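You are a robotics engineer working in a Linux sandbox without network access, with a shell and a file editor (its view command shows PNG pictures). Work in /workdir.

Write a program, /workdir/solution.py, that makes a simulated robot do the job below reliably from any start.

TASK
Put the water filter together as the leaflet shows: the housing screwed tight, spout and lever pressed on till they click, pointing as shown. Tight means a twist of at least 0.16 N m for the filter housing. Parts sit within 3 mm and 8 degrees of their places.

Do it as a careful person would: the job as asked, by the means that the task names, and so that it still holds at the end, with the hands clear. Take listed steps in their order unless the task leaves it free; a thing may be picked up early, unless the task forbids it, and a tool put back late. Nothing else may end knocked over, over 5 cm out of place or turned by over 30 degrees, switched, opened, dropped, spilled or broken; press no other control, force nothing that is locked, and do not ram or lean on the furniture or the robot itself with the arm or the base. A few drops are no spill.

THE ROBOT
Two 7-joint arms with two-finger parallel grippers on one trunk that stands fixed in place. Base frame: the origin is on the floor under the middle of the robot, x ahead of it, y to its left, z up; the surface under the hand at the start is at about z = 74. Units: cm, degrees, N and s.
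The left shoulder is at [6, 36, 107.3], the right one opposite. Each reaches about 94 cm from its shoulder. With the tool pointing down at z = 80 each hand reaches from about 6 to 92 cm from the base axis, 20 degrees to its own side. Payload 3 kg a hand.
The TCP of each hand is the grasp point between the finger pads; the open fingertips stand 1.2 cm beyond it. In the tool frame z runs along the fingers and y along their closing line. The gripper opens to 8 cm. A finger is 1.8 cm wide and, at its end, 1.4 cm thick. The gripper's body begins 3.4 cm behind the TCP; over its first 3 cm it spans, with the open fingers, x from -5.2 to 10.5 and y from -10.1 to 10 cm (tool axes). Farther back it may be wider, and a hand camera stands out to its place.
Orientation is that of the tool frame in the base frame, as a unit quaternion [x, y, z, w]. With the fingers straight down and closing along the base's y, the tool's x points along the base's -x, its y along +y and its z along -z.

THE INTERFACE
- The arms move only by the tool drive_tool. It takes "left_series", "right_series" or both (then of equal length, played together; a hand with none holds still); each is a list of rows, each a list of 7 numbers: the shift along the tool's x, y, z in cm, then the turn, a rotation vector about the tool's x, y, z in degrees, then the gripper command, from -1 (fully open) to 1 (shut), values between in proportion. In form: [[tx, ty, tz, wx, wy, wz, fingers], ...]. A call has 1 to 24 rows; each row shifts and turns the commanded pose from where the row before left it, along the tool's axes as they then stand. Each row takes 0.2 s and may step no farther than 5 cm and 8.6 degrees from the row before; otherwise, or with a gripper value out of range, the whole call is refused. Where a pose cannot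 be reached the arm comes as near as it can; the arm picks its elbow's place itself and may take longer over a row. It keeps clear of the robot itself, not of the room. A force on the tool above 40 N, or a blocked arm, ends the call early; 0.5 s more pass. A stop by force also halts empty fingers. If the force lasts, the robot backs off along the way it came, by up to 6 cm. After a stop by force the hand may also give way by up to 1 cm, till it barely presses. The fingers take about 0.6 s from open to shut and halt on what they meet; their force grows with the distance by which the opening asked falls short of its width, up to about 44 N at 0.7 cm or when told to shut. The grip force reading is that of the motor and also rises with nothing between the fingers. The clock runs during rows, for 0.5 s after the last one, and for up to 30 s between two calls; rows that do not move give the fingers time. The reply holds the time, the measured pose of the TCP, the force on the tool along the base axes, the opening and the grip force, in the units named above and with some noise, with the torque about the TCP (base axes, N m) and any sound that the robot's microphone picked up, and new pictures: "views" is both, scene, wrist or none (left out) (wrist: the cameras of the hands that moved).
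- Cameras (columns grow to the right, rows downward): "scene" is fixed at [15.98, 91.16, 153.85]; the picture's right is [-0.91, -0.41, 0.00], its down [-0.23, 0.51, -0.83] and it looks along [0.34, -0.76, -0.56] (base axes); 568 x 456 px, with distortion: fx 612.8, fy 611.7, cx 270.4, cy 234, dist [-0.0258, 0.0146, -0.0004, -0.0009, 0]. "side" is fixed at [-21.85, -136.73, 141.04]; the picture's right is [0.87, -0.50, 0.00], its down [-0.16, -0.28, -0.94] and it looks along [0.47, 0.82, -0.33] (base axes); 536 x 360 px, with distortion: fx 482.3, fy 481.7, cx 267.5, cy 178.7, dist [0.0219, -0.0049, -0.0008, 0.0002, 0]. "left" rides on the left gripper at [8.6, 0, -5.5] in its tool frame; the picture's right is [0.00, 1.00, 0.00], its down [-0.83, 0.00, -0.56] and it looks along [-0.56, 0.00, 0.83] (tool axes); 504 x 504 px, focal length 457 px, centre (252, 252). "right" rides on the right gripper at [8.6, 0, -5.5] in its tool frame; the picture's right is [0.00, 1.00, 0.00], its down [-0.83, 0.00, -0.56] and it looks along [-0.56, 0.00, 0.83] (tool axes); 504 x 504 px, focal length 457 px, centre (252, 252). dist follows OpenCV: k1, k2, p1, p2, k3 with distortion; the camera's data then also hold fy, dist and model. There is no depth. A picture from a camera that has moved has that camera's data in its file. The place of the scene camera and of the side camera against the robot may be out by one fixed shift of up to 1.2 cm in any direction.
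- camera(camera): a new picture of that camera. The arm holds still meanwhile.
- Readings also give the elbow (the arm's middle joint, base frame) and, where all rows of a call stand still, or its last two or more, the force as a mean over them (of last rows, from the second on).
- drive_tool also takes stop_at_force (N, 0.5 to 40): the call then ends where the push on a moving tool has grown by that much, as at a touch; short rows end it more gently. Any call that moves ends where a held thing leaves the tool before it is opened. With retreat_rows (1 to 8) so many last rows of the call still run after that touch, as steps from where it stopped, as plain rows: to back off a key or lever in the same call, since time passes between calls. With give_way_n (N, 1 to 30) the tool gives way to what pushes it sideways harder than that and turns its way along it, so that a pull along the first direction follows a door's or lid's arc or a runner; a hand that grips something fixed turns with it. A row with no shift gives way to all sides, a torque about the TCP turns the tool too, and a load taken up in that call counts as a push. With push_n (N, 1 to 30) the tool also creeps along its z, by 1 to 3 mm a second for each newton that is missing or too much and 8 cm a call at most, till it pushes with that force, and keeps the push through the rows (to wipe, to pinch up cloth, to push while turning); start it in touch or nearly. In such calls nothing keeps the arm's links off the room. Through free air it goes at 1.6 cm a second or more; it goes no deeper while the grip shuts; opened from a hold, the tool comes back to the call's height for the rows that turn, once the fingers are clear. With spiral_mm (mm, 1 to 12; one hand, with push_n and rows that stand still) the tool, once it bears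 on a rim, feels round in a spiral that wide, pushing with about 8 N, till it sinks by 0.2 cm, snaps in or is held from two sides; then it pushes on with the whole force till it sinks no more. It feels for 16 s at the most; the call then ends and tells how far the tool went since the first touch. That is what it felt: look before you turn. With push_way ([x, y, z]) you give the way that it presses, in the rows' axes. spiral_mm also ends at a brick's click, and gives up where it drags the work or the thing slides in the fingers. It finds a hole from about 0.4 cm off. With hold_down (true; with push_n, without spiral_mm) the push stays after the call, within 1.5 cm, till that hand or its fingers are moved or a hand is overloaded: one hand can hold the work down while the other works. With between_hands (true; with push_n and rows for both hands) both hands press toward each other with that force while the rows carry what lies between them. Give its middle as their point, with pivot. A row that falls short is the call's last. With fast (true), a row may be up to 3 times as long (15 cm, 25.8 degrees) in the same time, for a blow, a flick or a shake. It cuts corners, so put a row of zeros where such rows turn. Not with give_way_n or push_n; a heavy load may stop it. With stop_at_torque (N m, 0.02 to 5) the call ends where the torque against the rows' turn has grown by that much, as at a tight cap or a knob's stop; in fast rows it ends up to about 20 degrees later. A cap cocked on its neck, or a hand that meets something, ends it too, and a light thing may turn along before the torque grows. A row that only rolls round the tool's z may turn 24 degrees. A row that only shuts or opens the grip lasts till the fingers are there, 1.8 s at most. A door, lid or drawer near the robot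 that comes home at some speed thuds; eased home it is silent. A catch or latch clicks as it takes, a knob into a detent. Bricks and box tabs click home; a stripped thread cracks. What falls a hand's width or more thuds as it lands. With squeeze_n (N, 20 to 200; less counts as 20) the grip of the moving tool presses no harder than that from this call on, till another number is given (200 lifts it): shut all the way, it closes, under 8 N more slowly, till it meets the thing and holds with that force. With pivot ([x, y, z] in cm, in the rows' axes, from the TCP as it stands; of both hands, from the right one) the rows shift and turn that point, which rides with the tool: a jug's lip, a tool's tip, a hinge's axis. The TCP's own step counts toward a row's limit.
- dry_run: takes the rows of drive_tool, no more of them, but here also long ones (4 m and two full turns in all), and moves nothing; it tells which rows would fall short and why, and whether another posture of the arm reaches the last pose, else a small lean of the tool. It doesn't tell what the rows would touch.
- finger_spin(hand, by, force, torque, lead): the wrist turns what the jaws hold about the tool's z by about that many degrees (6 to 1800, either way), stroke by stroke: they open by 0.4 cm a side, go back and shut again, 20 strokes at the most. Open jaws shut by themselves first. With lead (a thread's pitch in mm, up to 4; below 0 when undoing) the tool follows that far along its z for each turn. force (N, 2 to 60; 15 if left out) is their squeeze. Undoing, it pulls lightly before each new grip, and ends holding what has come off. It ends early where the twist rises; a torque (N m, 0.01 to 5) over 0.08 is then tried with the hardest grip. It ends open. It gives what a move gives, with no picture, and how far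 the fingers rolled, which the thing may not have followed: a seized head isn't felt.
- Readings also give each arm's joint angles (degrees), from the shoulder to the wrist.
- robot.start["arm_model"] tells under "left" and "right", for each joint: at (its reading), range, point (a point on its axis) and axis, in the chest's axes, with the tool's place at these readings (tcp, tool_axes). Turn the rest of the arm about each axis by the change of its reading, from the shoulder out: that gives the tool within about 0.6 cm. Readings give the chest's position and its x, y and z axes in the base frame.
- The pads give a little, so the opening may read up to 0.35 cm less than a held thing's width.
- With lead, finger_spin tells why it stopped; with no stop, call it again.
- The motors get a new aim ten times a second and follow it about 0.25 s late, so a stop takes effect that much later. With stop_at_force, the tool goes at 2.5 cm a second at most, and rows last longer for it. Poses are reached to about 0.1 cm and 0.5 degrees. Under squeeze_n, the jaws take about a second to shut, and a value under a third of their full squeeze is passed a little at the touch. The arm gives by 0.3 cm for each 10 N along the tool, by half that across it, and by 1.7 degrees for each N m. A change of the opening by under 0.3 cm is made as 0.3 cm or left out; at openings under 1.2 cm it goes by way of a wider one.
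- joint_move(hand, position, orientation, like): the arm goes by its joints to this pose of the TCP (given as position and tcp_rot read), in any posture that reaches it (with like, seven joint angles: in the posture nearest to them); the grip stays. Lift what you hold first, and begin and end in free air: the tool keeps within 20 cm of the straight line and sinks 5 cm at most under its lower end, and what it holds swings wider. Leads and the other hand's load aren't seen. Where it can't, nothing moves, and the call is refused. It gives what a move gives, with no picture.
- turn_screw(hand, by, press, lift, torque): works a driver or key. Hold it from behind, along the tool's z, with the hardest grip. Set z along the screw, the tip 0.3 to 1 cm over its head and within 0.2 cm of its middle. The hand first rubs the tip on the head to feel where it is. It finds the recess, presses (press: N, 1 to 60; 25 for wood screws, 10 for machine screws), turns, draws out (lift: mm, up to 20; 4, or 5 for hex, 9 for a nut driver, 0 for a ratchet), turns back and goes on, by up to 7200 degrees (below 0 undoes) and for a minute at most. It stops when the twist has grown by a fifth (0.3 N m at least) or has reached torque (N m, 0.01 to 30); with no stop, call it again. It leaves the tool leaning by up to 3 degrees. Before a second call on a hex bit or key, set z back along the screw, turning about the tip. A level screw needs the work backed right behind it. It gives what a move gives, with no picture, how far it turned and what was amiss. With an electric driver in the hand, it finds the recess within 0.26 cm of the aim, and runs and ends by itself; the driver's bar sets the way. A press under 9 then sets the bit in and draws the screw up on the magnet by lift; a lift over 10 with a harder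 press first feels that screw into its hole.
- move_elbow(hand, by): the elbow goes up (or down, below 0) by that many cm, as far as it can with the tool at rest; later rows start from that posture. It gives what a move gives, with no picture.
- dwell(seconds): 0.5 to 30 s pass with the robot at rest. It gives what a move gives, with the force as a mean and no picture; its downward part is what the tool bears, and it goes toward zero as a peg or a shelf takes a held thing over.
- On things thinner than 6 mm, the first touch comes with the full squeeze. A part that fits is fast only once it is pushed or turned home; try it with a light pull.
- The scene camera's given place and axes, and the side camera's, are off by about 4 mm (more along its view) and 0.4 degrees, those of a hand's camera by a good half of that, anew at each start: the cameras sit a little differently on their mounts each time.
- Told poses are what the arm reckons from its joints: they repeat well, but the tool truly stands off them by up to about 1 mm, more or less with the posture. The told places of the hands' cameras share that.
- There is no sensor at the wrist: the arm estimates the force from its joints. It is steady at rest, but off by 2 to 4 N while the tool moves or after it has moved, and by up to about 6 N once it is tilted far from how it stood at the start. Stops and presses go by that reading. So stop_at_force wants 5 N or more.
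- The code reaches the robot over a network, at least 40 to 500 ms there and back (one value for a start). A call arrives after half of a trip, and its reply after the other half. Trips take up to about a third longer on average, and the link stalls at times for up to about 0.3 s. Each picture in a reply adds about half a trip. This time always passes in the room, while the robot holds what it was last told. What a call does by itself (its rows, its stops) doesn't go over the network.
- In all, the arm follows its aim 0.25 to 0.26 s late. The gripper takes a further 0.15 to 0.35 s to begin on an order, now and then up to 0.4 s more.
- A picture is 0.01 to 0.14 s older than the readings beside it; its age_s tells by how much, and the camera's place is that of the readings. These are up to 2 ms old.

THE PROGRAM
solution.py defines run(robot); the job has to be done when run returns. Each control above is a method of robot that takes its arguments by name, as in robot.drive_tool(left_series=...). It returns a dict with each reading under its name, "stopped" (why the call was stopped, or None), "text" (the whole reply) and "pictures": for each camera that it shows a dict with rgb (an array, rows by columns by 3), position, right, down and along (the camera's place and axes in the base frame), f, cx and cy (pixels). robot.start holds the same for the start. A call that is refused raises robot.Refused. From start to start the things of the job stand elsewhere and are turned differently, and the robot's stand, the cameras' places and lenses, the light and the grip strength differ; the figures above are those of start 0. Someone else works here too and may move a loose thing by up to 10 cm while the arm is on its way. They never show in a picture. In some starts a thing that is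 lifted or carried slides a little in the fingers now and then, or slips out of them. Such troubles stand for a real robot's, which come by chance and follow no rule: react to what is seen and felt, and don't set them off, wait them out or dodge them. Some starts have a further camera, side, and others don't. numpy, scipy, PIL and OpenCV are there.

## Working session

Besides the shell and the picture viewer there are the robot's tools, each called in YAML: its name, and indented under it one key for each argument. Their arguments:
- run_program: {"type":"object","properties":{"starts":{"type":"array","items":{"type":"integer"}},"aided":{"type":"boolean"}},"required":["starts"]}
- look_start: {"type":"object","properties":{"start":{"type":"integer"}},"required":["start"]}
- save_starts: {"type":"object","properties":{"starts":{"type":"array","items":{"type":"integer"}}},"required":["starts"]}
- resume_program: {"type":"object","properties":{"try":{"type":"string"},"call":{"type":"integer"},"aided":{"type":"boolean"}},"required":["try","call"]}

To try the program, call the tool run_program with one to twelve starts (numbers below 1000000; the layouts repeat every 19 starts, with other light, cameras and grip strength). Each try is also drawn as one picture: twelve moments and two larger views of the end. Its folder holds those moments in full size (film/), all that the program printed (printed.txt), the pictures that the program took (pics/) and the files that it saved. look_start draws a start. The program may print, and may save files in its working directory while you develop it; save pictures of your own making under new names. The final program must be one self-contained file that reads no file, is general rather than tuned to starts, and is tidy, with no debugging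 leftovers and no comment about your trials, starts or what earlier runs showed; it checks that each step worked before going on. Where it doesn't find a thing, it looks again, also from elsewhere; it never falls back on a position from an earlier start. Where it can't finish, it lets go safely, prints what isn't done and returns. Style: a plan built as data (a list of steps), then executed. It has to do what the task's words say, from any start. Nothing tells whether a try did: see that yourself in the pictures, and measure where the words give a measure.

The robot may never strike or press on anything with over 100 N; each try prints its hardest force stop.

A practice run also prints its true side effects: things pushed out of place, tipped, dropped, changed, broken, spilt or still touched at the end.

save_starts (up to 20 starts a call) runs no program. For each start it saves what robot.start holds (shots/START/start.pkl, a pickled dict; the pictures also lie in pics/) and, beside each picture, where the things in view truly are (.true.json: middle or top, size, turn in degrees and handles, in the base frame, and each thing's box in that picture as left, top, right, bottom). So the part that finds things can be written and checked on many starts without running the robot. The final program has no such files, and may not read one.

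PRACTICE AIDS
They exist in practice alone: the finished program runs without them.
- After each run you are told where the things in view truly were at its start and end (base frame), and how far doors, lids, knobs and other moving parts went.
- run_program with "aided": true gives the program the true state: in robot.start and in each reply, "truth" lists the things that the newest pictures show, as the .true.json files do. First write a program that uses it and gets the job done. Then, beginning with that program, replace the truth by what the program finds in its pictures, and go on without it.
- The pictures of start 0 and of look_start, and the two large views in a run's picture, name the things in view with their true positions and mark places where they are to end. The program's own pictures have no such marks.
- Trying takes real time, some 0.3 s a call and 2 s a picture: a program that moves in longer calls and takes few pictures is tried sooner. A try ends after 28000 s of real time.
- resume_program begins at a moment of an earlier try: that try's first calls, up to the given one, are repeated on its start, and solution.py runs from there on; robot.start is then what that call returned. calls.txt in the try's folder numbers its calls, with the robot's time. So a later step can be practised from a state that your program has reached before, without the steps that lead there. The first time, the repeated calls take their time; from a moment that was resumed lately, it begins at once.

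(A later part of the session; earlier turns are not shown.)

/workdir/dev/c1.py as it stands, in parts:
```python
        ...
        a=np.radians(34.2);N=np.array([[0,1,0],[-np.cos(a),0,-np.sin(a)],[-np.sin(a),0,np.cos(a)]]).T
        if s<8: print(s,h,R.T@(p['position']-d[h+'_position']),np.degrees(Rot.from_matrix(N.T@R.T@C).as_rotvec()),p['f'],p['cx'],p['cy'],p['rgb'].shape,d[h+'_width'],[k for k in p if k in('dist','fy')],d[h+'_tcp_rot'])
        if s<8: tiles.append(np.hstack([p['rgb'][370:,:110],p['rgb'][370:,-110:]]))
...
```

View /workdir/dev/m1.png

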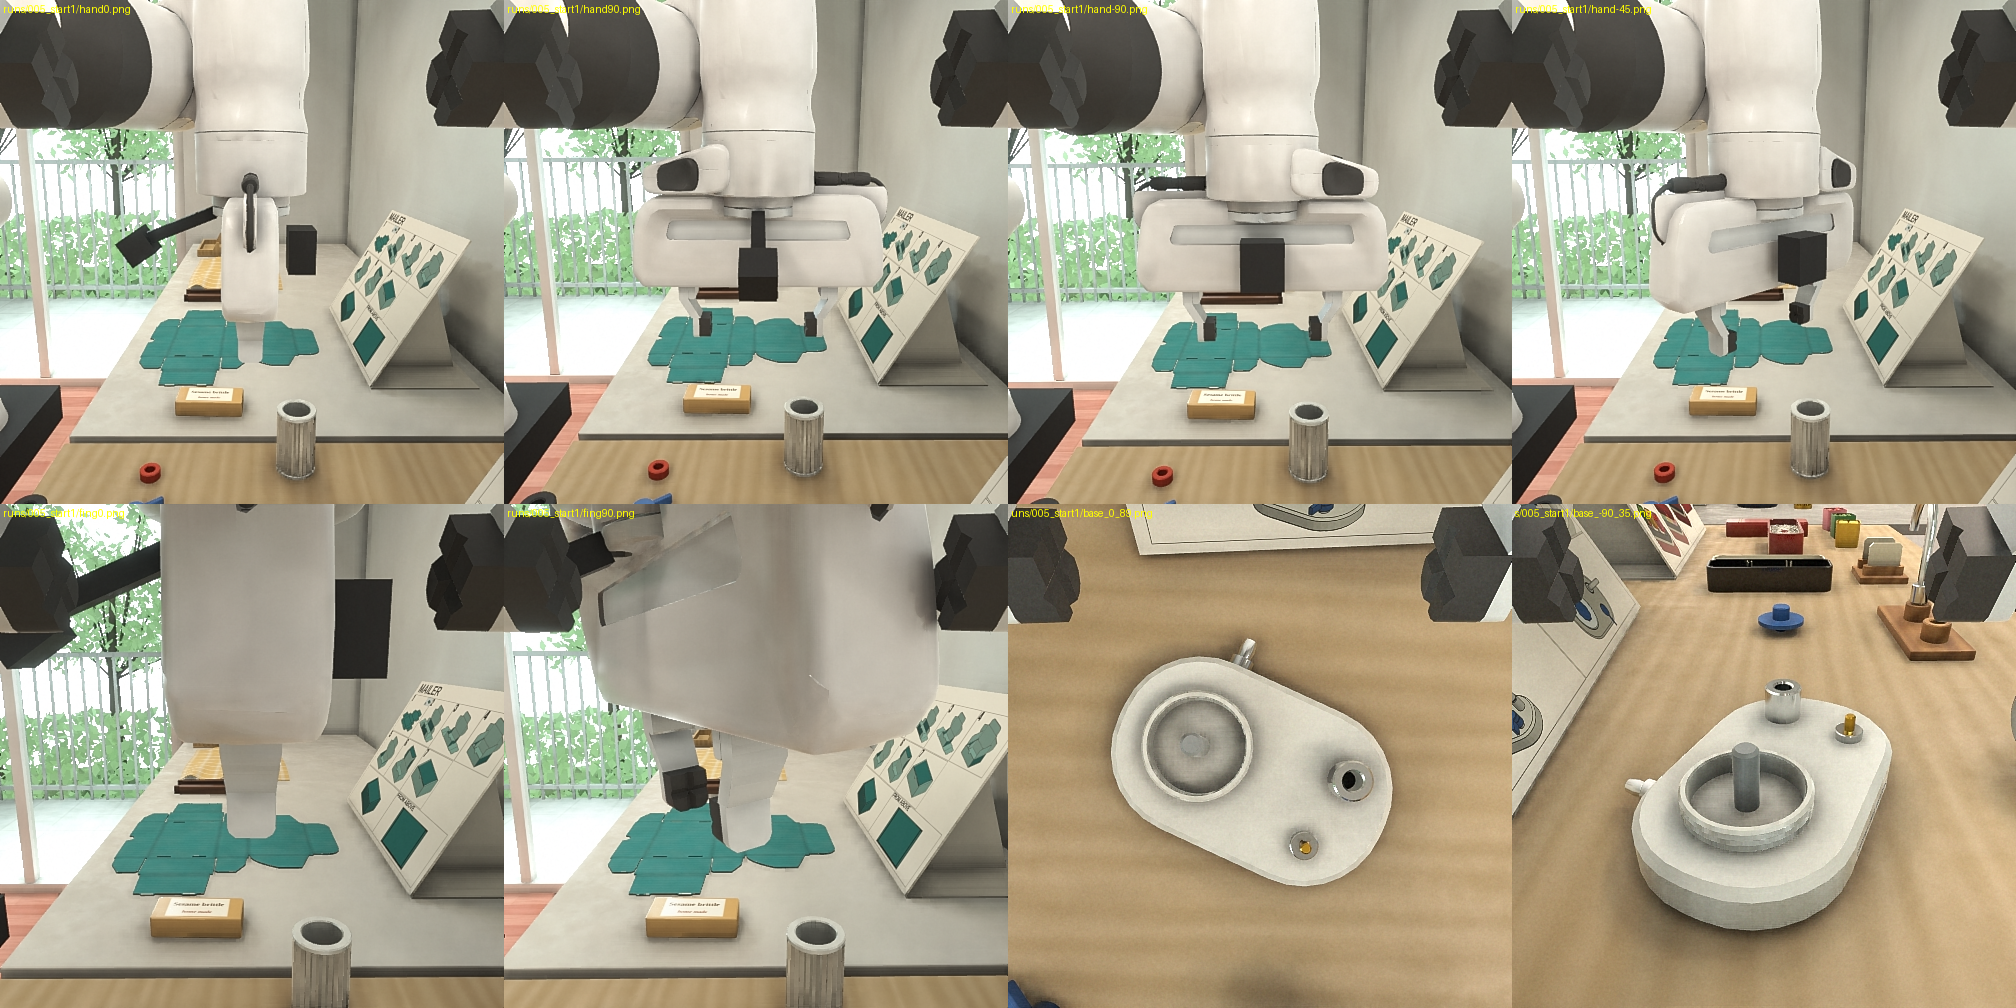

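```bash
cd /workdir; cat > dev/geo.py <<'E'
import numpy as np, cv2, pickle
from scipy.spatial.transform import Rotation as Rot
from scipy.optimize import least_squares
from scipy.ndimage import map_coordinates
from PIL import Image
np.set_printoptions(precision=3,suppress=True,linewidth=170)
def Rz(a): return Rot.from_euler('z',a,degrees=True).as_matrix()
class V:
    def __init__(s,name,h,st,pic):
        s.name=name;s.h=h;s.st=st;s.rgb=pic['rgb'];s.p0=np.array(pic['position']);s.R0=Rot.from_matrix(np.array([pic['right'],pic['down'],pic['along']]).T).as_matrix();s.f=pic['f'];s.c=np.array([pic['cx'],pic['cy']])-0.5
        s.img=cv2.GaussianBlur(s.rgb.astype(np.float32),(0,0),0.6); s.set(np.zeros(6))
    def set(s,m):
        s.p=s.p0+s.R0@m[:3]; s.R=s.R0@Rot.from_rotvec(np.radians(m[3:])).as_matrix()
    def proj(s,P):
        q=(P-s.p)@s.R; return q[...,:2]/q[...,2:]*s.f+s.c
    def plane(s,uv,z):
        d=np.concatenate([(np.array(uv)-s.c)/s.f,np.ones(np.shape(uv)[:-1]+(1,))],-1)@s.R.T
        return s.p+d*((z-s.p[2])/d[...,2:])
    def ortho(s,o,R,xr,yr,ppc=40):
        xs=np.arange(*xr,1/ppc);ys=np.arange(yr[1],yr[0],-1/ppc);X,Y=np.meshgrid(xs,ys)
        P=o+X[...,None]*R[:,0]+Y[...,None]*R[:,1];uv=s.proj(P).astype(np.float32)
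        im=cv2.remap(s.rgb,uv[...,0],uv[...,1],cv2.INTER_CUBIC)
        ov=im.copy()
        for x in range(int(np.ceil(xr[0])),int(xr[1])+1):
            u=int(round((x-xr[0])*ppc));cv2.line(ov,(u,0),(u,len(ys)),(255,0,255),1);cv2.putText(im,str(x),(u+2,12),0,.4,(255,255,0))
        for y in range(int(np.ceil(yr[0])),int(yr[1])+1):
            u=int(round((yr[1]-y)*ppc));cv2.line(ov,(0,u),(len(xs),u),(255,0,255),1);cv2.putText(im,str(y),(2,u-2),0,.4,(255,255,0))
        return cv2.addWeighted(im,.75,ov,.25,0)
def load(f): return [V(*x) for x in pickle.load(open(f,'rb'))]
def tile(ims,cols,out):
    h=max(i.shape[0] for i in ims);w=max(i.shape[1] for i in ims);M=np.zeros((h*((len(ims)+cols-1)//cols),w*cols,3),np.uint8)
    for k,i in enumerate(ims): M[(k//cols)*h:(k//cols)*h+i.shape[0],(k%cols)*w:(k%cols)*w+i.shape[1]]=i
    Image.fromarray(M).save(out)
def edges(v,P,T,w):
    uv=v.proj(P);t=v.proj(P+1e-3*T)-uv;t/=np.linalg.norm(t,axis=1)[:,None]+1e-12;n=np.c_[t[:,1],-t[:,0]]
    s=np.arange(-w-1,w+1.01,.5)
    pr=0
    for k in(-1,0,1):
        q=(uv[:,None]+s[None,:,None]*n[:,None]+k*t[:,None])
        pr=pr+np.stack([map_coordinates(v.img[...,c],[q[...,1],q[...,0]],order=1,mode='nearest') for c in range(3)],-1)/3
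    g=np.linalg.norm(pr[:,2:]-pr[:,:-2],axis=2);s=s[1:-1]
    pk=(g[:,1:-1]>g[:,:-2])&(g[:,1:-1]>=g[:,2:]);sc=np.where(pk,g[:,1:-1]*np.exp(-.5*(s[1:-1]/(.6*w))**2),0)
    i=sc.argmax(1)+1;r=np.arange(len(P));a,b,c=g[r,i-1],g[r,i],g[r,i+1]
    d=s[i]+.25*(a-c)/np.minimum(a-2*b+c,-1e-6)
    ok=(sc.max(1)>4)&(uv>3).all(1)&(uv<500).all(1)
    return uv+d[:,None]*n,n,ok,b
def circ(c,r,n=60,R=np.eye(3),a0=0,a1=360):
    a=np.radians(a0+(np.arange(n)+.5)*(a1-a0)/n);u=np.cos(a)[:,None]*R[:,0]+np.sin(a)[:,None]*R[:,1];t=-np.sin(a)[:,None]*R[:,0]+np.cos(a)[:,None]*R[:,1]
    return np.array(c)+r*u,t,u
def draw(v,P,box=None,k=3,ok=None):
    uv=v.proj(P)
    if box is None: box=[int(max(0,uv[:,0].min()-15)),int(max(0,uv[:,1].min()-15)),int(min(504,uv[:,0].max()+15)),int(min(504,uv[:,1].max()+15))]
    im=cv2.resize(v.rgb[box[1]:box[3],box[0]:box[2]],None,fx=k,fy=k,interpolation=cv2.INTER_CUBIC)
    for j,q in enumerate(uv): cv2.circle(im,tuple(np.round(((q-box[:2]+.5)*k-.5)*16).astype(int)),14,(0,255,0) if ok is None or ok[j] else (255,0,255),-1,cv2.LINE_AA,4)
    return im[::-1,::-1]
E
cat > dev/g1.py <<'E'
from geo import *
vs={v.name:v for v in load('../runs/005_start1/log.pkl')}
R=Rz(-115);o=np.array([53.6,5.1,74])-R[:,1]*1.0
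ims=[vs['base_0_89'].ortho(o+[0,0,2.6],R,(-9,9),(-6,8),45), vs['base_-120_75'].ortho(o+[0,0,2.6],R,(-9,9),(-6,8),45)]
Rv=np.c_[R[:,0],[0,0,1],-R[:,1]]
ims+=[vs['base_-45_35'].ortho(o,Rv,(-9,9),(-4,10),45),vs['base_0_56'].ortho(o,Rv,(-9,9),(-4,10),45)]
tile(ims,2,'m1.png')
E
cd dev; python3 g1.py
```

```text
(no output)
```

View /workdir/dev/m1.png

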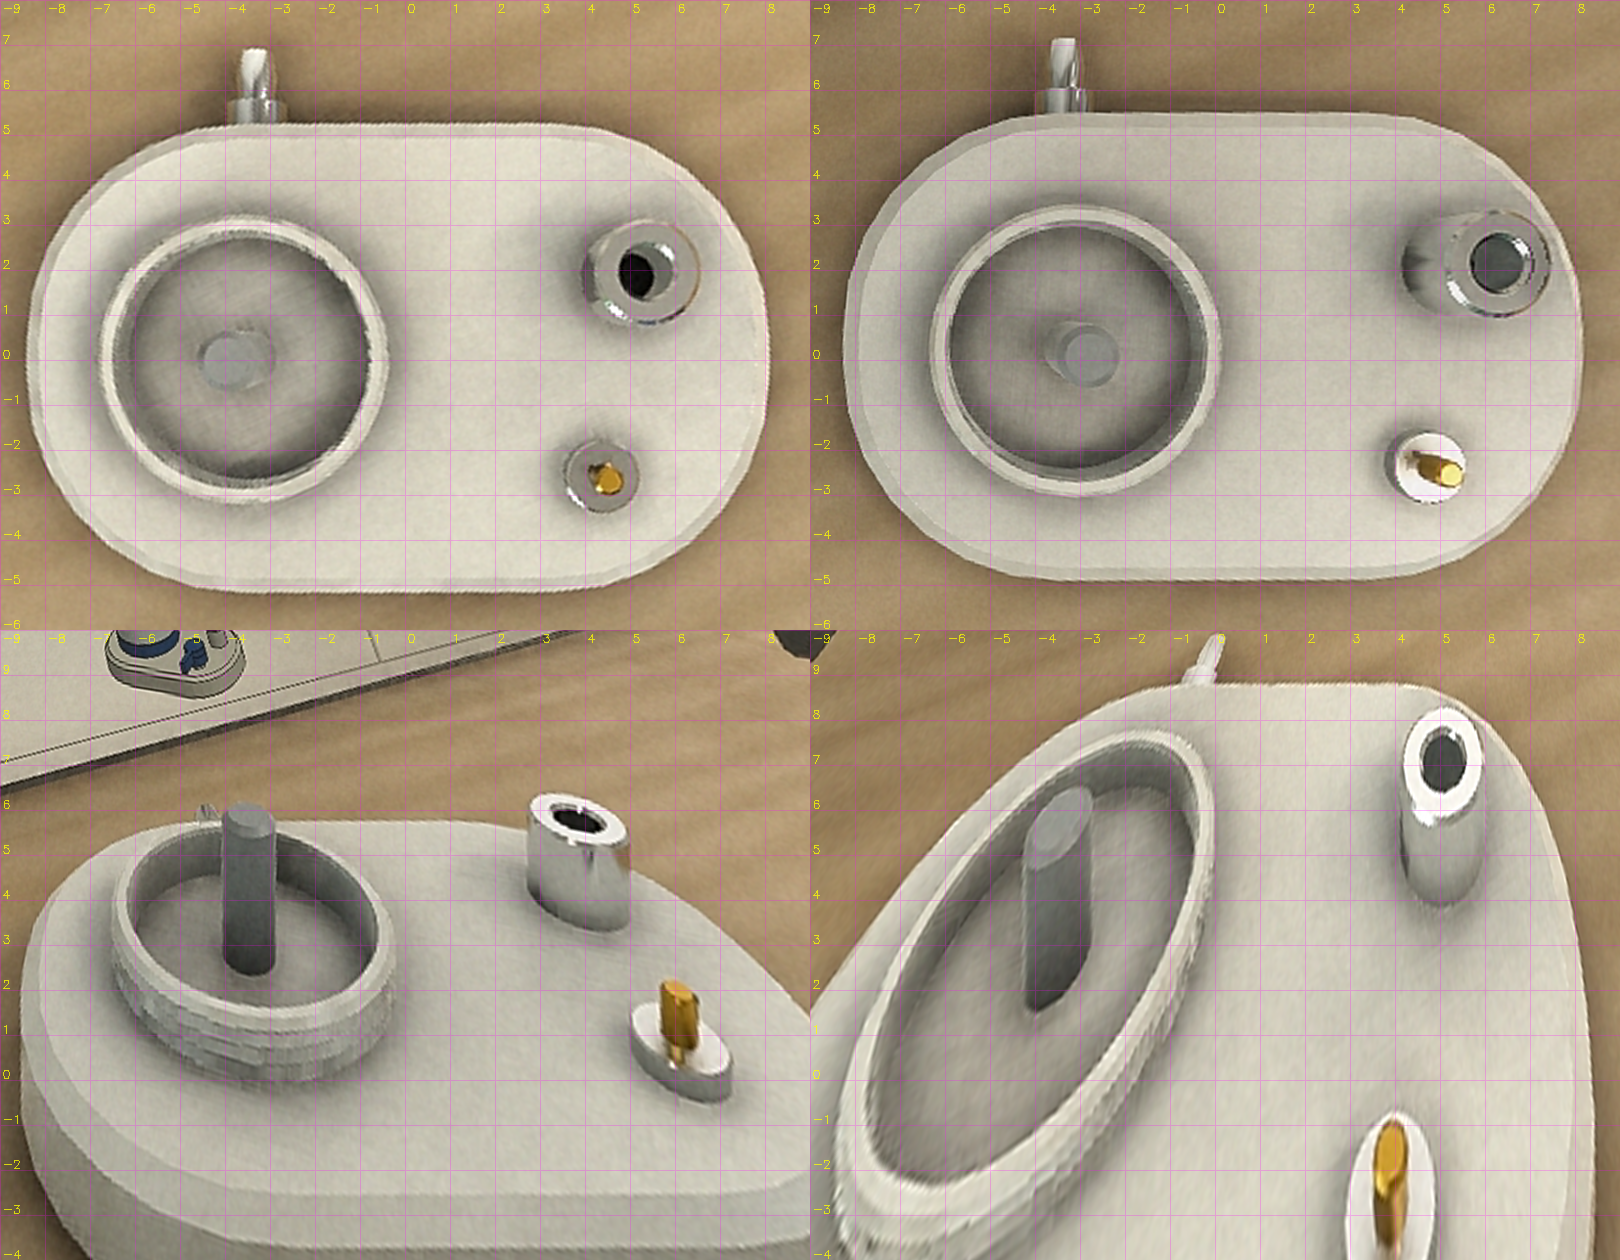

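```bash
cd /workdir/dev; cat > g2.py <<'E'
from geo import *
import sys
allv=load('../runs/005_start1/log.pkl')
vs=[v for v in allv if v.name.startswith('base')]
G=dict(x=52.7,y=5.5,z=74.0,yaw=-115,L=8.4,W=5.2,rc=4.8,z1=2.5,z2=2.8,ch=.3,px=-3.6,py=0,ro=3.0,ri=2.68,rz=4.0,pr=.6,pz=5.7,sx=4.85,sy=1.8,sr=1.1,sz=4.8,sb=.55,bx=4.2,by=-2.6,br=.8,bz=3.2,tr=.3,tz=4.2)
names=list(G)
def outline(L,W,rc,z,n=6):
    V_=[]
    for k,(sx,sy) in enumerate(((1,1),(-1,1),(-1,-1),(1,-1))):
        for j in range(n+1):
            a=np.radians(90*k+90*j/n);V_.append([sx*(L-rc)+rc*np.cos(a),sy*(W-rc)+rc*np.sin(a),z])
    V_=np.array(V_);P=[];T=[]
    for i in range(len(V_)):
        a,b=V_[i],V_[(i+1)%len(V_)];m=14 if i%(n+1)==n and (i//(n+1))%2==0 else 2
        for j in range(m): P.append(a+(b-a)*(j+.5)/m);T.append((b-a)/np.linalg.norm(b-a))
    T=np.array(T);return np.array(P),T,np.c_[T[:,1],-T[:,0],0*T[:,0]]
def sil(c,r,z0,z1,e,n):
    d=e[:2]-c;D=np.linalg.norm(d);a=np.arctan2(d[1],d[0]);b=np.arccos(min(1,r/D));P=[]
    for s in(1,-1):
        for z in np.linspace(z0,z1,n): P.append([c[0]+r*np.cos(a+s*b),c[1]+r*np.sin(a+s*b),z])
    return np.array(P),np.tile([0,0,1.],(2*n,1))
def feats(g,v,masks=False):
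    R=Rz(g['yaw']);o=np.array([g['x'],g['y'],g['z']]);e=R.T@(v.p-o);out=[]
    def facing(P,U): d=e-P; d/=np.linalg.norm(d,axis=1)[:,None]; return (d*U).sum(1),d[:,2]
    P,T,U=outline(g['L'],g['W'],g['rc'],g['z1']);f,u=facing(P,U);out.append((P,T,f+u>.15))
    P,T,U=outline(g['L']-g['ch'],g['W']-g['ch'],g['rc']-g['ch'],g['z2']);f,u=facing(P,U);out.append((P,T,(f+u<0)|(f>.1)))
    P,T,U=circ([g['px'],g['py'],g['rz']],g['ri']);out.append((P,T,np.ones(len(P),bool)))
    P,T,U=circ([g['px'],g['py'],g['rz']],g['ro']);out.append((P,T,np.ones(len(P),bool)))
    P,T,U=circ([g['px'],g['py'],g['pz']],g['pr'],16);f,u=facing(P,U);out.append((P,T,f>.1))
    P,T=sil(np.array([g['px'],g['py']]),g['pr'],g['z2']+.3,g['pz']-.3,e,8);out.append((P,T,np.full(len(P),e[2]<1.5*np.hypot(*e[:2]))))
    P,T,U=circ([g['sx'],g['sy'],g['sz']],g['sr'],24);out.append((P,T,np.ones(len(P),bool)))
    P,T,U=circ([g['sx'],g['sy'],g['sz']],g['sb'],16);out.append((P,T,np.ones(len(P),bool)))
    P,T=sil(np.array([g['sx'],g['sy']]),g['sr'],g['z2']+.3,g['sz']-.3,e,6);out.append((P,T,np.full(len(P),e[2]<1.5*np.hypot(*e[:2]))))
    P,T,U=circ([g['bx'],g['by'],g['bz']],g['br'],20);out.append((P,T,np.ones(len(P),bool)))
    P,T,U=circ([g['bx'],g['by'],g['tz']],g['tr'],10);f,u=facing(P,U);out.append((P,T,f<0))
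    P,T=sil(np.array([g['bx'],g['by']]),g['tr'],g['bz']+.2,g['tz']-.2,e,4);out.append((P,T,np.full(len(P),e[2]<1.5*np.hypot(*e[:2]))))
    return np.vstack([a[0] for a in out])@R.T+o,np.vstack([a[1] for a in out])@R.T,np.concatenate([a[2] for a in out]),np.concatenate([np.full(len(a[0]),i) for i,a in enumerate(out)])
x=np.r_[list(G.values()),np.zeros(6),np.zeros(3*len(vs))];x0=x.copy();n=len(G)
def setv(x):
    for i,v in enumerate(vs): v.set(x[n:n+6]); v.p=v.p+x[n+6+3*i:n+9+3*i]
    return dict(zip(names,x))
for it,(w,sg) in enumerate([(9,1e-3),(7,1e-3),(5,.02),(4,.05),(3,.2),(3,.3),(2,.3),(2,.3)]):
    g=setv(x);obs=[]
    for v in vs:
        P,T,m,k=feats(g,v);q,nn,ok,b=edges(v,P,T,w);obs.append((q,nn,ok&m))
    sig=np.r_[1,1,.05,3,np.full(n-4,sg),.4,.4,.4,.3,.3,.3,np.full(3*len(vs),.03)]
    def res(x):
        g=setv(x);r=[]
        for v,(q,nn,ok) in zip(vs,obs):
            e=((v.proj(feats(g,v)[0])-q)*nn).sum(1)[ok]; s=w/5; r.append(np.sign(e)*np.sqrt(np.log1p((e/s)**2))*s/.8)
        return np.r_[np.concatenate(r),(x-x0)/sig]
    o=least_squares(res,x,max_nfev=6,x_scale=sig.clip(.01));x=o.x
    print(it,np.median(abs(o.fun[:-len(x)]))*.8,x[n:n+6])
g=setv(x);print({k:round(float(v),3) for k,v in g.items()});print(x[n+6:].reshape(-1,3).T)
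np.save('mountL1.npy',x[n:n+6])
tile([draw(vs[i],feats(g,vs[i])[0][obs[i][2]],k=2) for i in(0,1,3,8,10,11)],3,'m1.png')
E
time python3 g2.py
```

```text
0 1.4481749557239323 [ 0.625 -0.365  0.094 -0.892 -1.776  0.553]
1 1.167699749039255 [ 0.453 -0.37   0.116 -0.941 -1.432  0.369]
2 0.481495078260082 [ 0.045 -0.232  0.25  -0.578 -0.536  0.306]
3 0.22208602152916096 [-0.146 -0.152  0.214 -0.346 -0.122  0.272]
4 0.15164067910983797 [-0.187 -0.162  0.088 -0.323 -0.034  0.242]
5 0.13949357745375365 [-0.19  -0.164  0.059 -0.317 -0.026  0.236]
6 0.12374372313289038 [-0.194 -0.158  0.061 -0.301 -0.018  0.208]
7 0.12081896571843401 [-0.193 -0.157  0.061 -0.298 -0.02   0.205]
{'x': 52.78, 'y': 5.479, 'z': 73.97, 'yaw': -115.102, 'L': 8.354, 'W': 5.27, 'rc': 4.859, 'z1': 2.245, 'z2': 2.647, 'ch': 0.399, 'px': -3.277, 'py': 0.001, 'ro': 2.962, 'ri': 2.735, 'rz': 3.841, 'pr': 0.599, 'pz': 5.669, 'sx': 5.167, 'sy': 1.788, 'sr': 0.995, 'sz': 4.628, 'sb': 0.614, 'bx': 4.473, 'by': -2.582, 'br': 0.745, 'bz': 3.143, 'tr': 0.29, 'tz': 3.955}
[[-0.016  0.017  0.011 -0.012 -0.003 -0.003  0.008  0.001  0.004 -0.002  0.     0.004 -0.01 ]
 [ 0.019 -0.022 -0.006  0.011 -0.029  0.012  0.013  0.001  0.001 -0.005 -0.002  0.015 -0.007]
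 [-0.016  0.017 -0.006  0.009  0.001  0.021 -0.005 -0.011 -0.024 -0.01   0.016  0.027 -0.006]]
real	1m5.995s
user	1m10.375s
sys	0m0.296s
```

View /workdir/dev/m1.png

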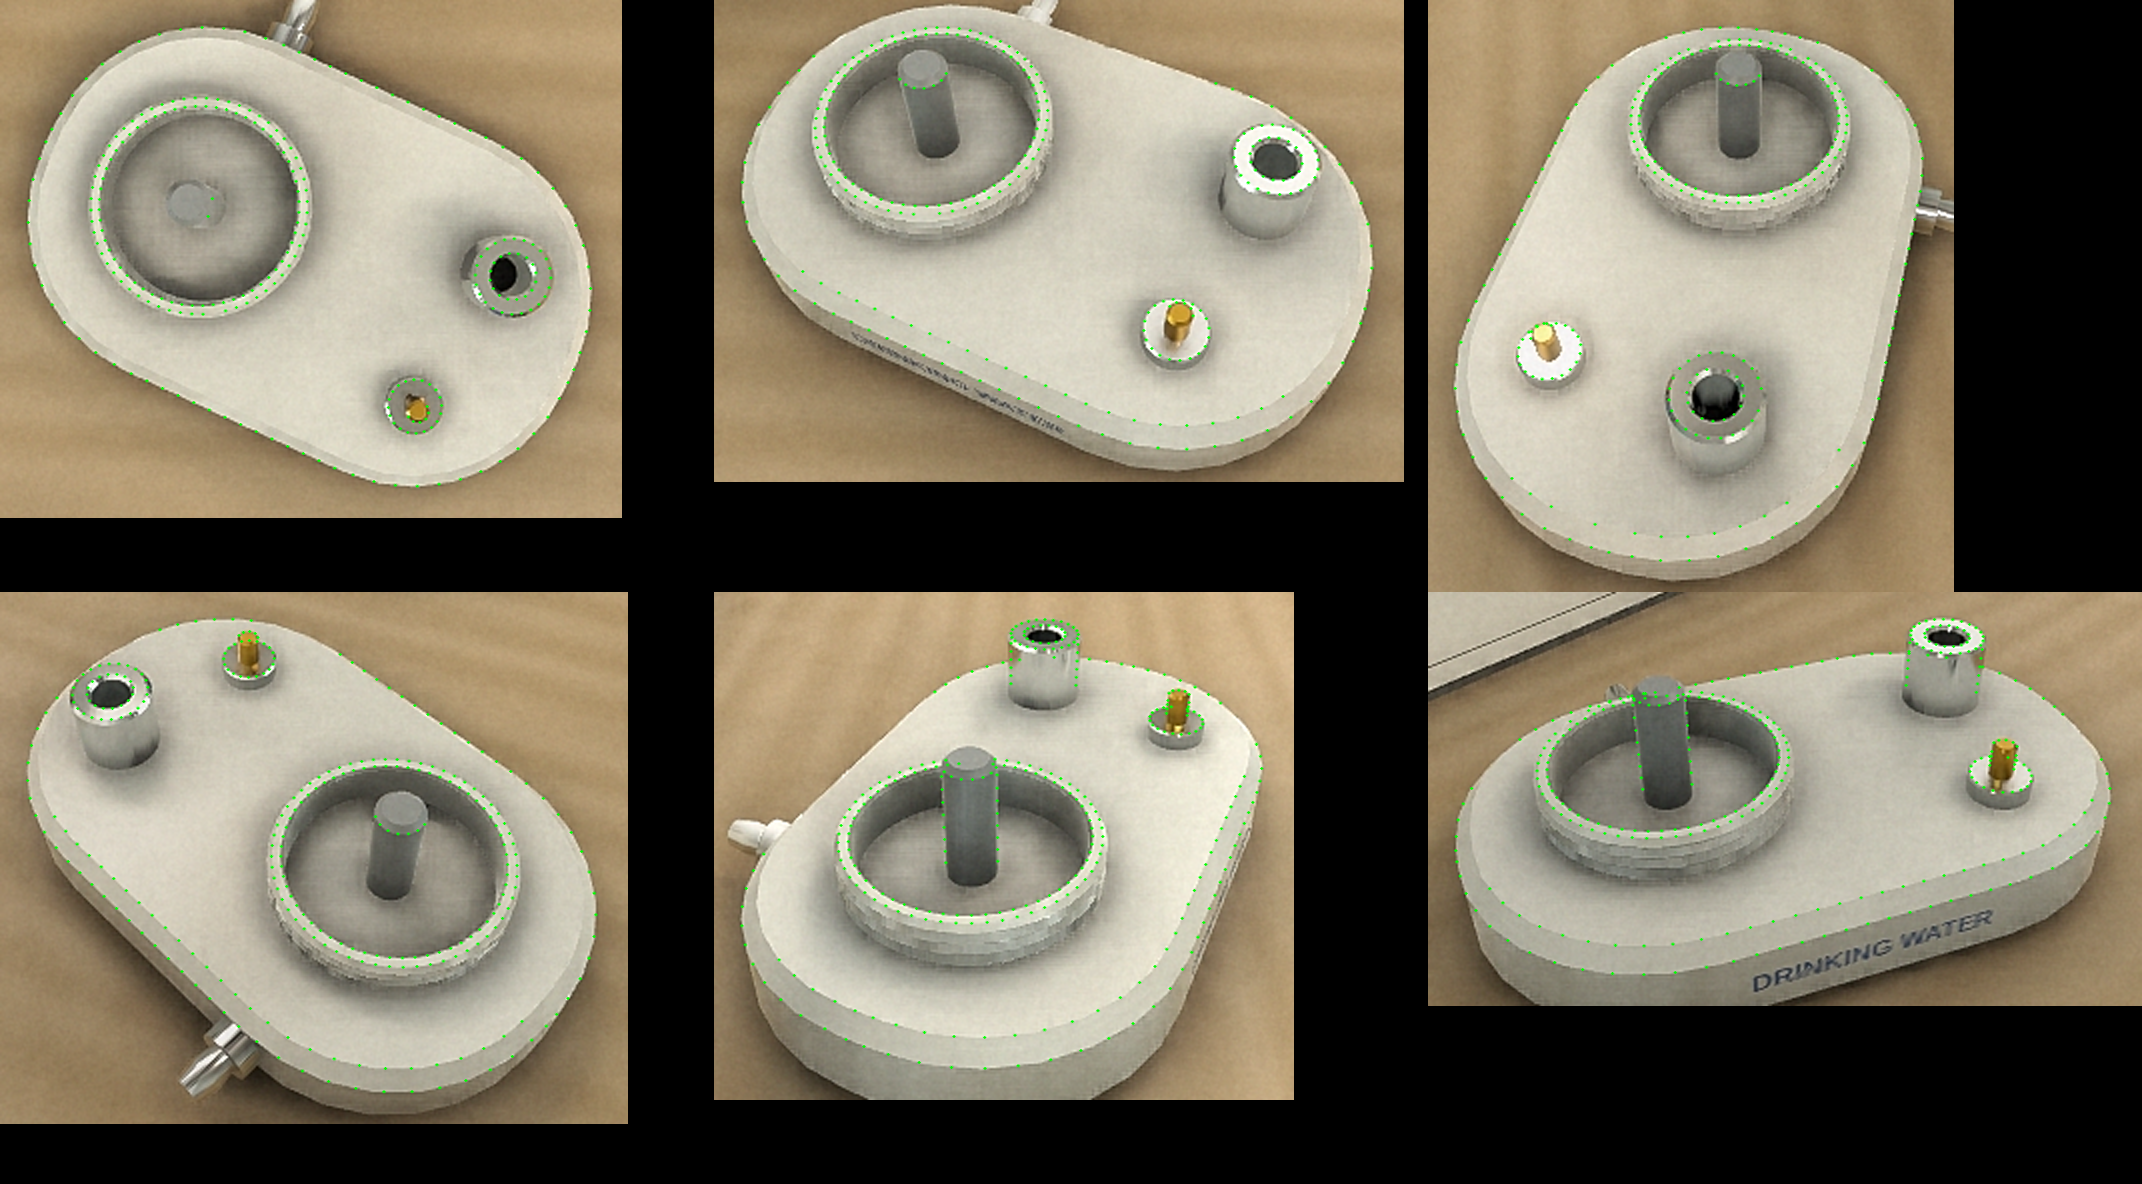

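```bash
cd /workdir/dev; cat > g3.py <<'E'
from geo import *
vs={v.name:v for v in load('../runs/005_start1/log.pkl')}
for v in vs.values():
    if v.h=='left': v.set(np.load('mountL1.npy'))
def vert(a): R=Rz(a); return np.c_[R[:,0],[0,0,1],-R[:,1]]
st=np.array([37.1,-21.4,74])
ims=[vs['spout_170_56'].ortho(st,vert(-89),(-2,12),(-1,14),45),vs['spout_20_35'].ortho(st,vert(-89),(-2,12),(-1,14),45)]
ims+=[vs['hous_42_85'].ortho(np.array([32.8,0,77.6]),Rz(42),(-7.5,7.5),(-5,5),45)]
ims+=[np.vstack([vs['lever_-40_85'].ortho(np.array([38.1,19.1,75.8]),Rz(124),(-3.5,3.5),(-3.5,3.5),45),vs['lever_-40_55'].ortho(np.array([38.1,19.1,74]),vert(34),(-3.5,3.5),(-2,5),45)])]
ims[-1]=np.hstack([ims[-1],np.vstack([vs['sleeve_-40_85'].ortho(np.array([55.8,27.7,82.4]),Rz(0),(-3.5,3.5),(-3.5,3.5),45),vs['cart_-40_85'].ortho(np.array([28.8,12.6,81.3]),Rz(0),(-3.5,3.5),(-3.5,3.5),45)])])
ims+=[np.vstack([np.hstack([vs['stop_0_85'].ortho(np.array([51.5,-22.8,75.4]),Rz(0),(-3.5,3.5),(-3.5,3.5),45),vs['stop_90_56'].ortho(np.array([51.5,-22.8,74]),vert(0),(-3.5,3.5),(-2,5),45)]),np.hstack([vs['base_-90_35'].ortho(np.array([51.5,-22.8,74]),vert(180),(-3.5,3.5),(-2,5),45),vs['hand0'].ortho(np.array([37.3,25.8,74]),vert(0),(-3.5,3.5),(-2,5),45)])])]
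ims+=[vs['hous_132_56'].ortho(np.array([32.8,0,77.6]),vert(42)@Rot.from_euler('x',-56,degrees=True).as_matrix(),(-7.5,7.5),(-5,5),45)]
tile(ims,3,'m1.png')
E
python3 g3.py
```

```text
(no output)
```

View /workdir/dev/m1.png

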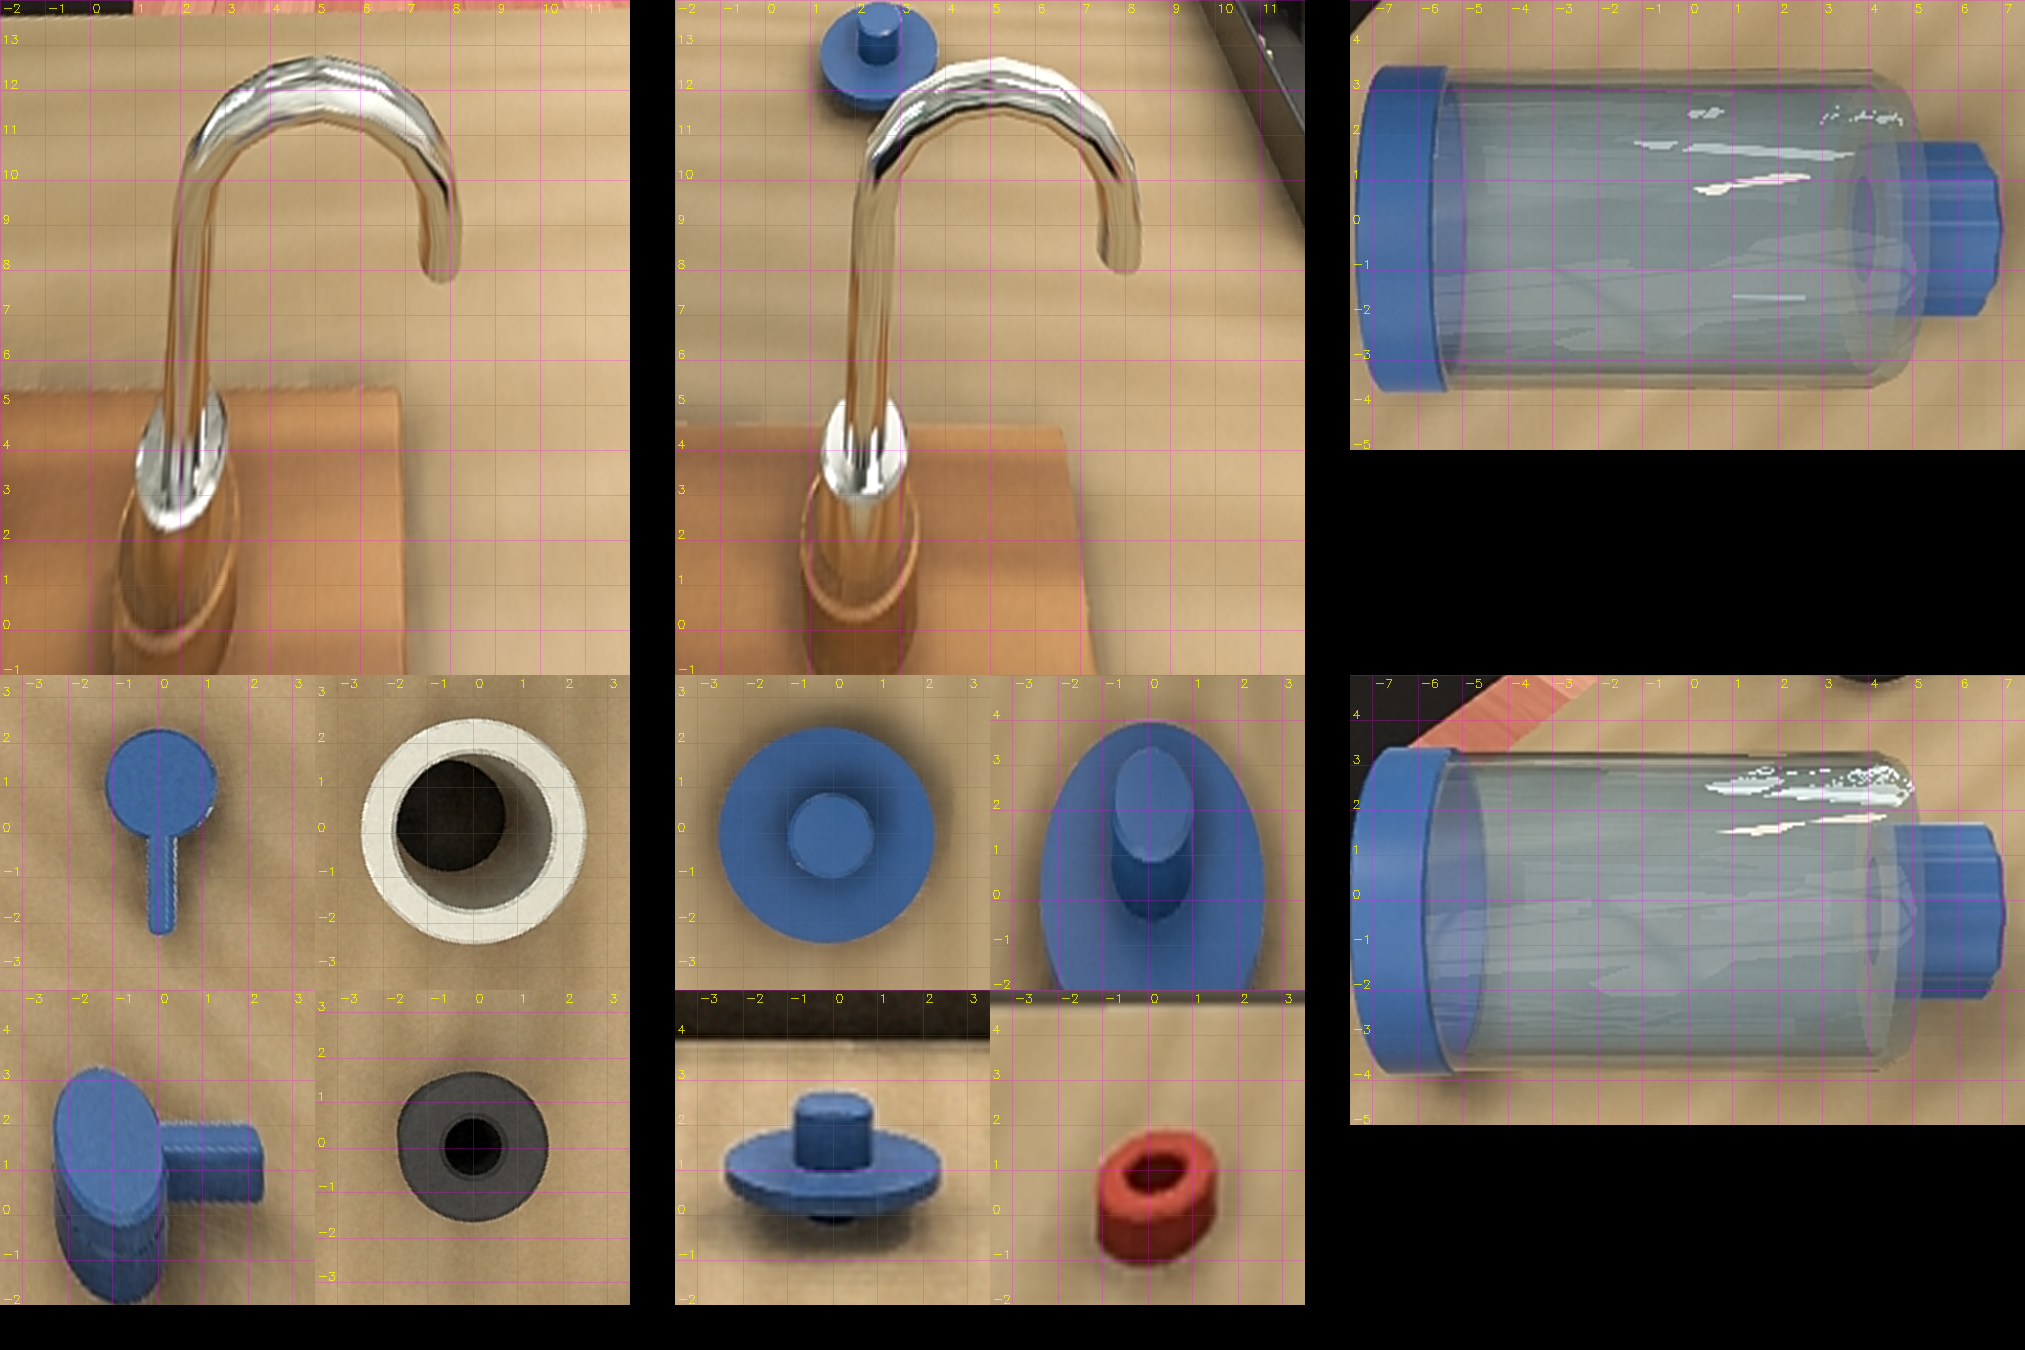

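```bash
cd /workdir/dev; python3 - <<'E'
from geo import *
vs=load('../runs/005_start1/log.pkl')
for h in('left','right'):
    A=[]
    for v in vs:
        if v.h==h:
            R=Rot.from_quat(v.st[h+'_tcp_rot']).as_matrix();a=np.radians(34.2);N=np.array([[0,1,0],[-np.cos(a),0,-np.sin(a)],[-np.sin(a),0,np.cos(a)]]).T
            A.append(np.r_[R.T@(v.p0-v.st[h+'_position']),np.degrees(Rot.from_matrix(N.T@R.T@v.R0).as_rotvec())])
    A=np.array(A);print(h,A.mean(0),A.std(0))
E
mkdir -p src; cat > src/a_geometry.py <<'E'
import itertools

import cv2
import numpy as np
from scipy.spatial.transform import Rotation

X, Y, Z = np.eye(3)


def unit(v):
    v = np.asarray(v, float)
    return v / np.maximum(np.linalg.norm(v, axis=-1, keepdims=True), 1e-12)


def frame(position=(0, 0, 0), rotation=np.eye(3)):
    pose = np.eye(4)
    pose[:3, :3], pose[:3, 3] = rotation, position
    return pose


def shift(x=0.0, y=0.0, z=0.0):
    return frame((x, y, z))


def turn(axis, degrees):
    return frame(rotation=Rotation.from_rotvec(np.radians(degrees) * np.asarray(axis, float)).as_matrix())


def inverse(pose):
    return frame(-pose[:3, :3].T @ pose[:3, 3], pose[:3, :3].T)


def carry(pose, points):
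    """The points of a frame, in the frame that it stands in."""
    return np.asarray(points, float) @ pose[:3, :3].T + pose[:3, 3]


def raised(pose, height):
    return shift(z=height) @ pose


def rotation_between(start, end):
    """Rotation vector in degrees, in the axes of start."""
    return np.degrees(Rotation.from_matrix(start[:3, :3].T @ end[:3, :3]).as_rotvec())


def distance(a, b):
    return float(np.linalg.norm(a[:3, 3] - b[:3, 3]))


def angle(a, b):
    return float(np.linalg.norm(rotation_between(a, b)))
E
cat > t1.py <<'E'
np.set_printoptions(precision=2,suppress=True,linewidth=170)
def run(robot):
    h='left'
    def P(o): return frame(o[h+'_position'],Rotation.from_quat(o[h+'_tcp_rot']).as_matrix())
    cmd=P(robot.start)
    def rep(tag,o):
        m=P(o); print(tag,o['time_s'],'err',m[:3,3]-cmd[:3,3],rotation_between(cmd,m),o[h+'_contact_force'],o[h+'_wrist_torque'],o[h+'_joint angles'],o['stopped'])
    def go(t,n):
        nonlocal cmd
        rv=rotation_between(cmd,t);rows=[]
        for i in range(n):
            Ri=cmd[:3,:3]@Rotation.from_rotvec(np.radians(rv)*i/n).as_matrix()
            rows.append([*map(float,Ri.T@(t[:3,3]-cmd[:3,3])/n),*map(float,rv/n),-1])
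        cmd=t; o=robot.drive_tool(left_series=rows); rep('go',o); return o
    D=turn(Y,180)
    o=go(shift(50,10,100)@turn(Z,30)@D,6); print(o['text'])
    rep('dwell',robot.dwell(seconds=1)); rep('dwell',robot.dwell(seconds=1))
    for k in range(4): go(shift(.03,0,0)@cmd,1)
    for k in range(3): go(shift(0,.05,0)@cmd,1)
    for k in range(3): go(cmd@turn(X,.2),1)
    go(shift(0,0,-5)@cmd,2);go(shift(0,0,5)@cmd,2);go(shift(0,0,-5)@cmd,10);go(shift(0,0,5)@cmd,10)
    go(cmd@turn(Z,70),3);go(cmd@turn(Z,-70),3)
    go(shift(-10,10,0)@cmd,4);go(shift(10,-10,0)@cmd,4)
    for like in([30,10,0,120,0,50,-100],[0,10,30,120,0,50,30]):
        cmd=shift(55,0,105)@turn(Z,-120 if like[6]<0 else 0)@D
        o=robot.joint_move(hand=h,position=cmd[:3,3].tolist(),orientation=Rotation.from_matrix(cmd[:3,:3]).as_quat().tolist(),like=like); rep('joint',o)
        go(cmd,1)
    print(o['text'])
    o=robot.dry_run(left_series=[[0,0,0,0,0,-150,-1],[-60,0,0,0,0,0,-1]]); print(o)
    o=robot.move_elbow(hand=h,by=10); rep('elbow',o); print(o[h+'_elbow'])
    o=robot.move_elbow(hand=h,by=-10); rep('elbow',o); print(o[h+'_elbow'])
    o=robot.camera(camera='left'); print(list(o))
E
cat src/a_geometry.py t1.py > ../solution.py
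```

```text
left [ 8.541  0.02  -5.44   0.033 -0.044  0.016] [0.039 0.031 0.033 0.06  0.1   0.125]
right [ 8.577 -0.015 -5.423 -0.009 -0.011  0.088] [0.027 0.037 0.026 0.097 0.113 0.113]
```

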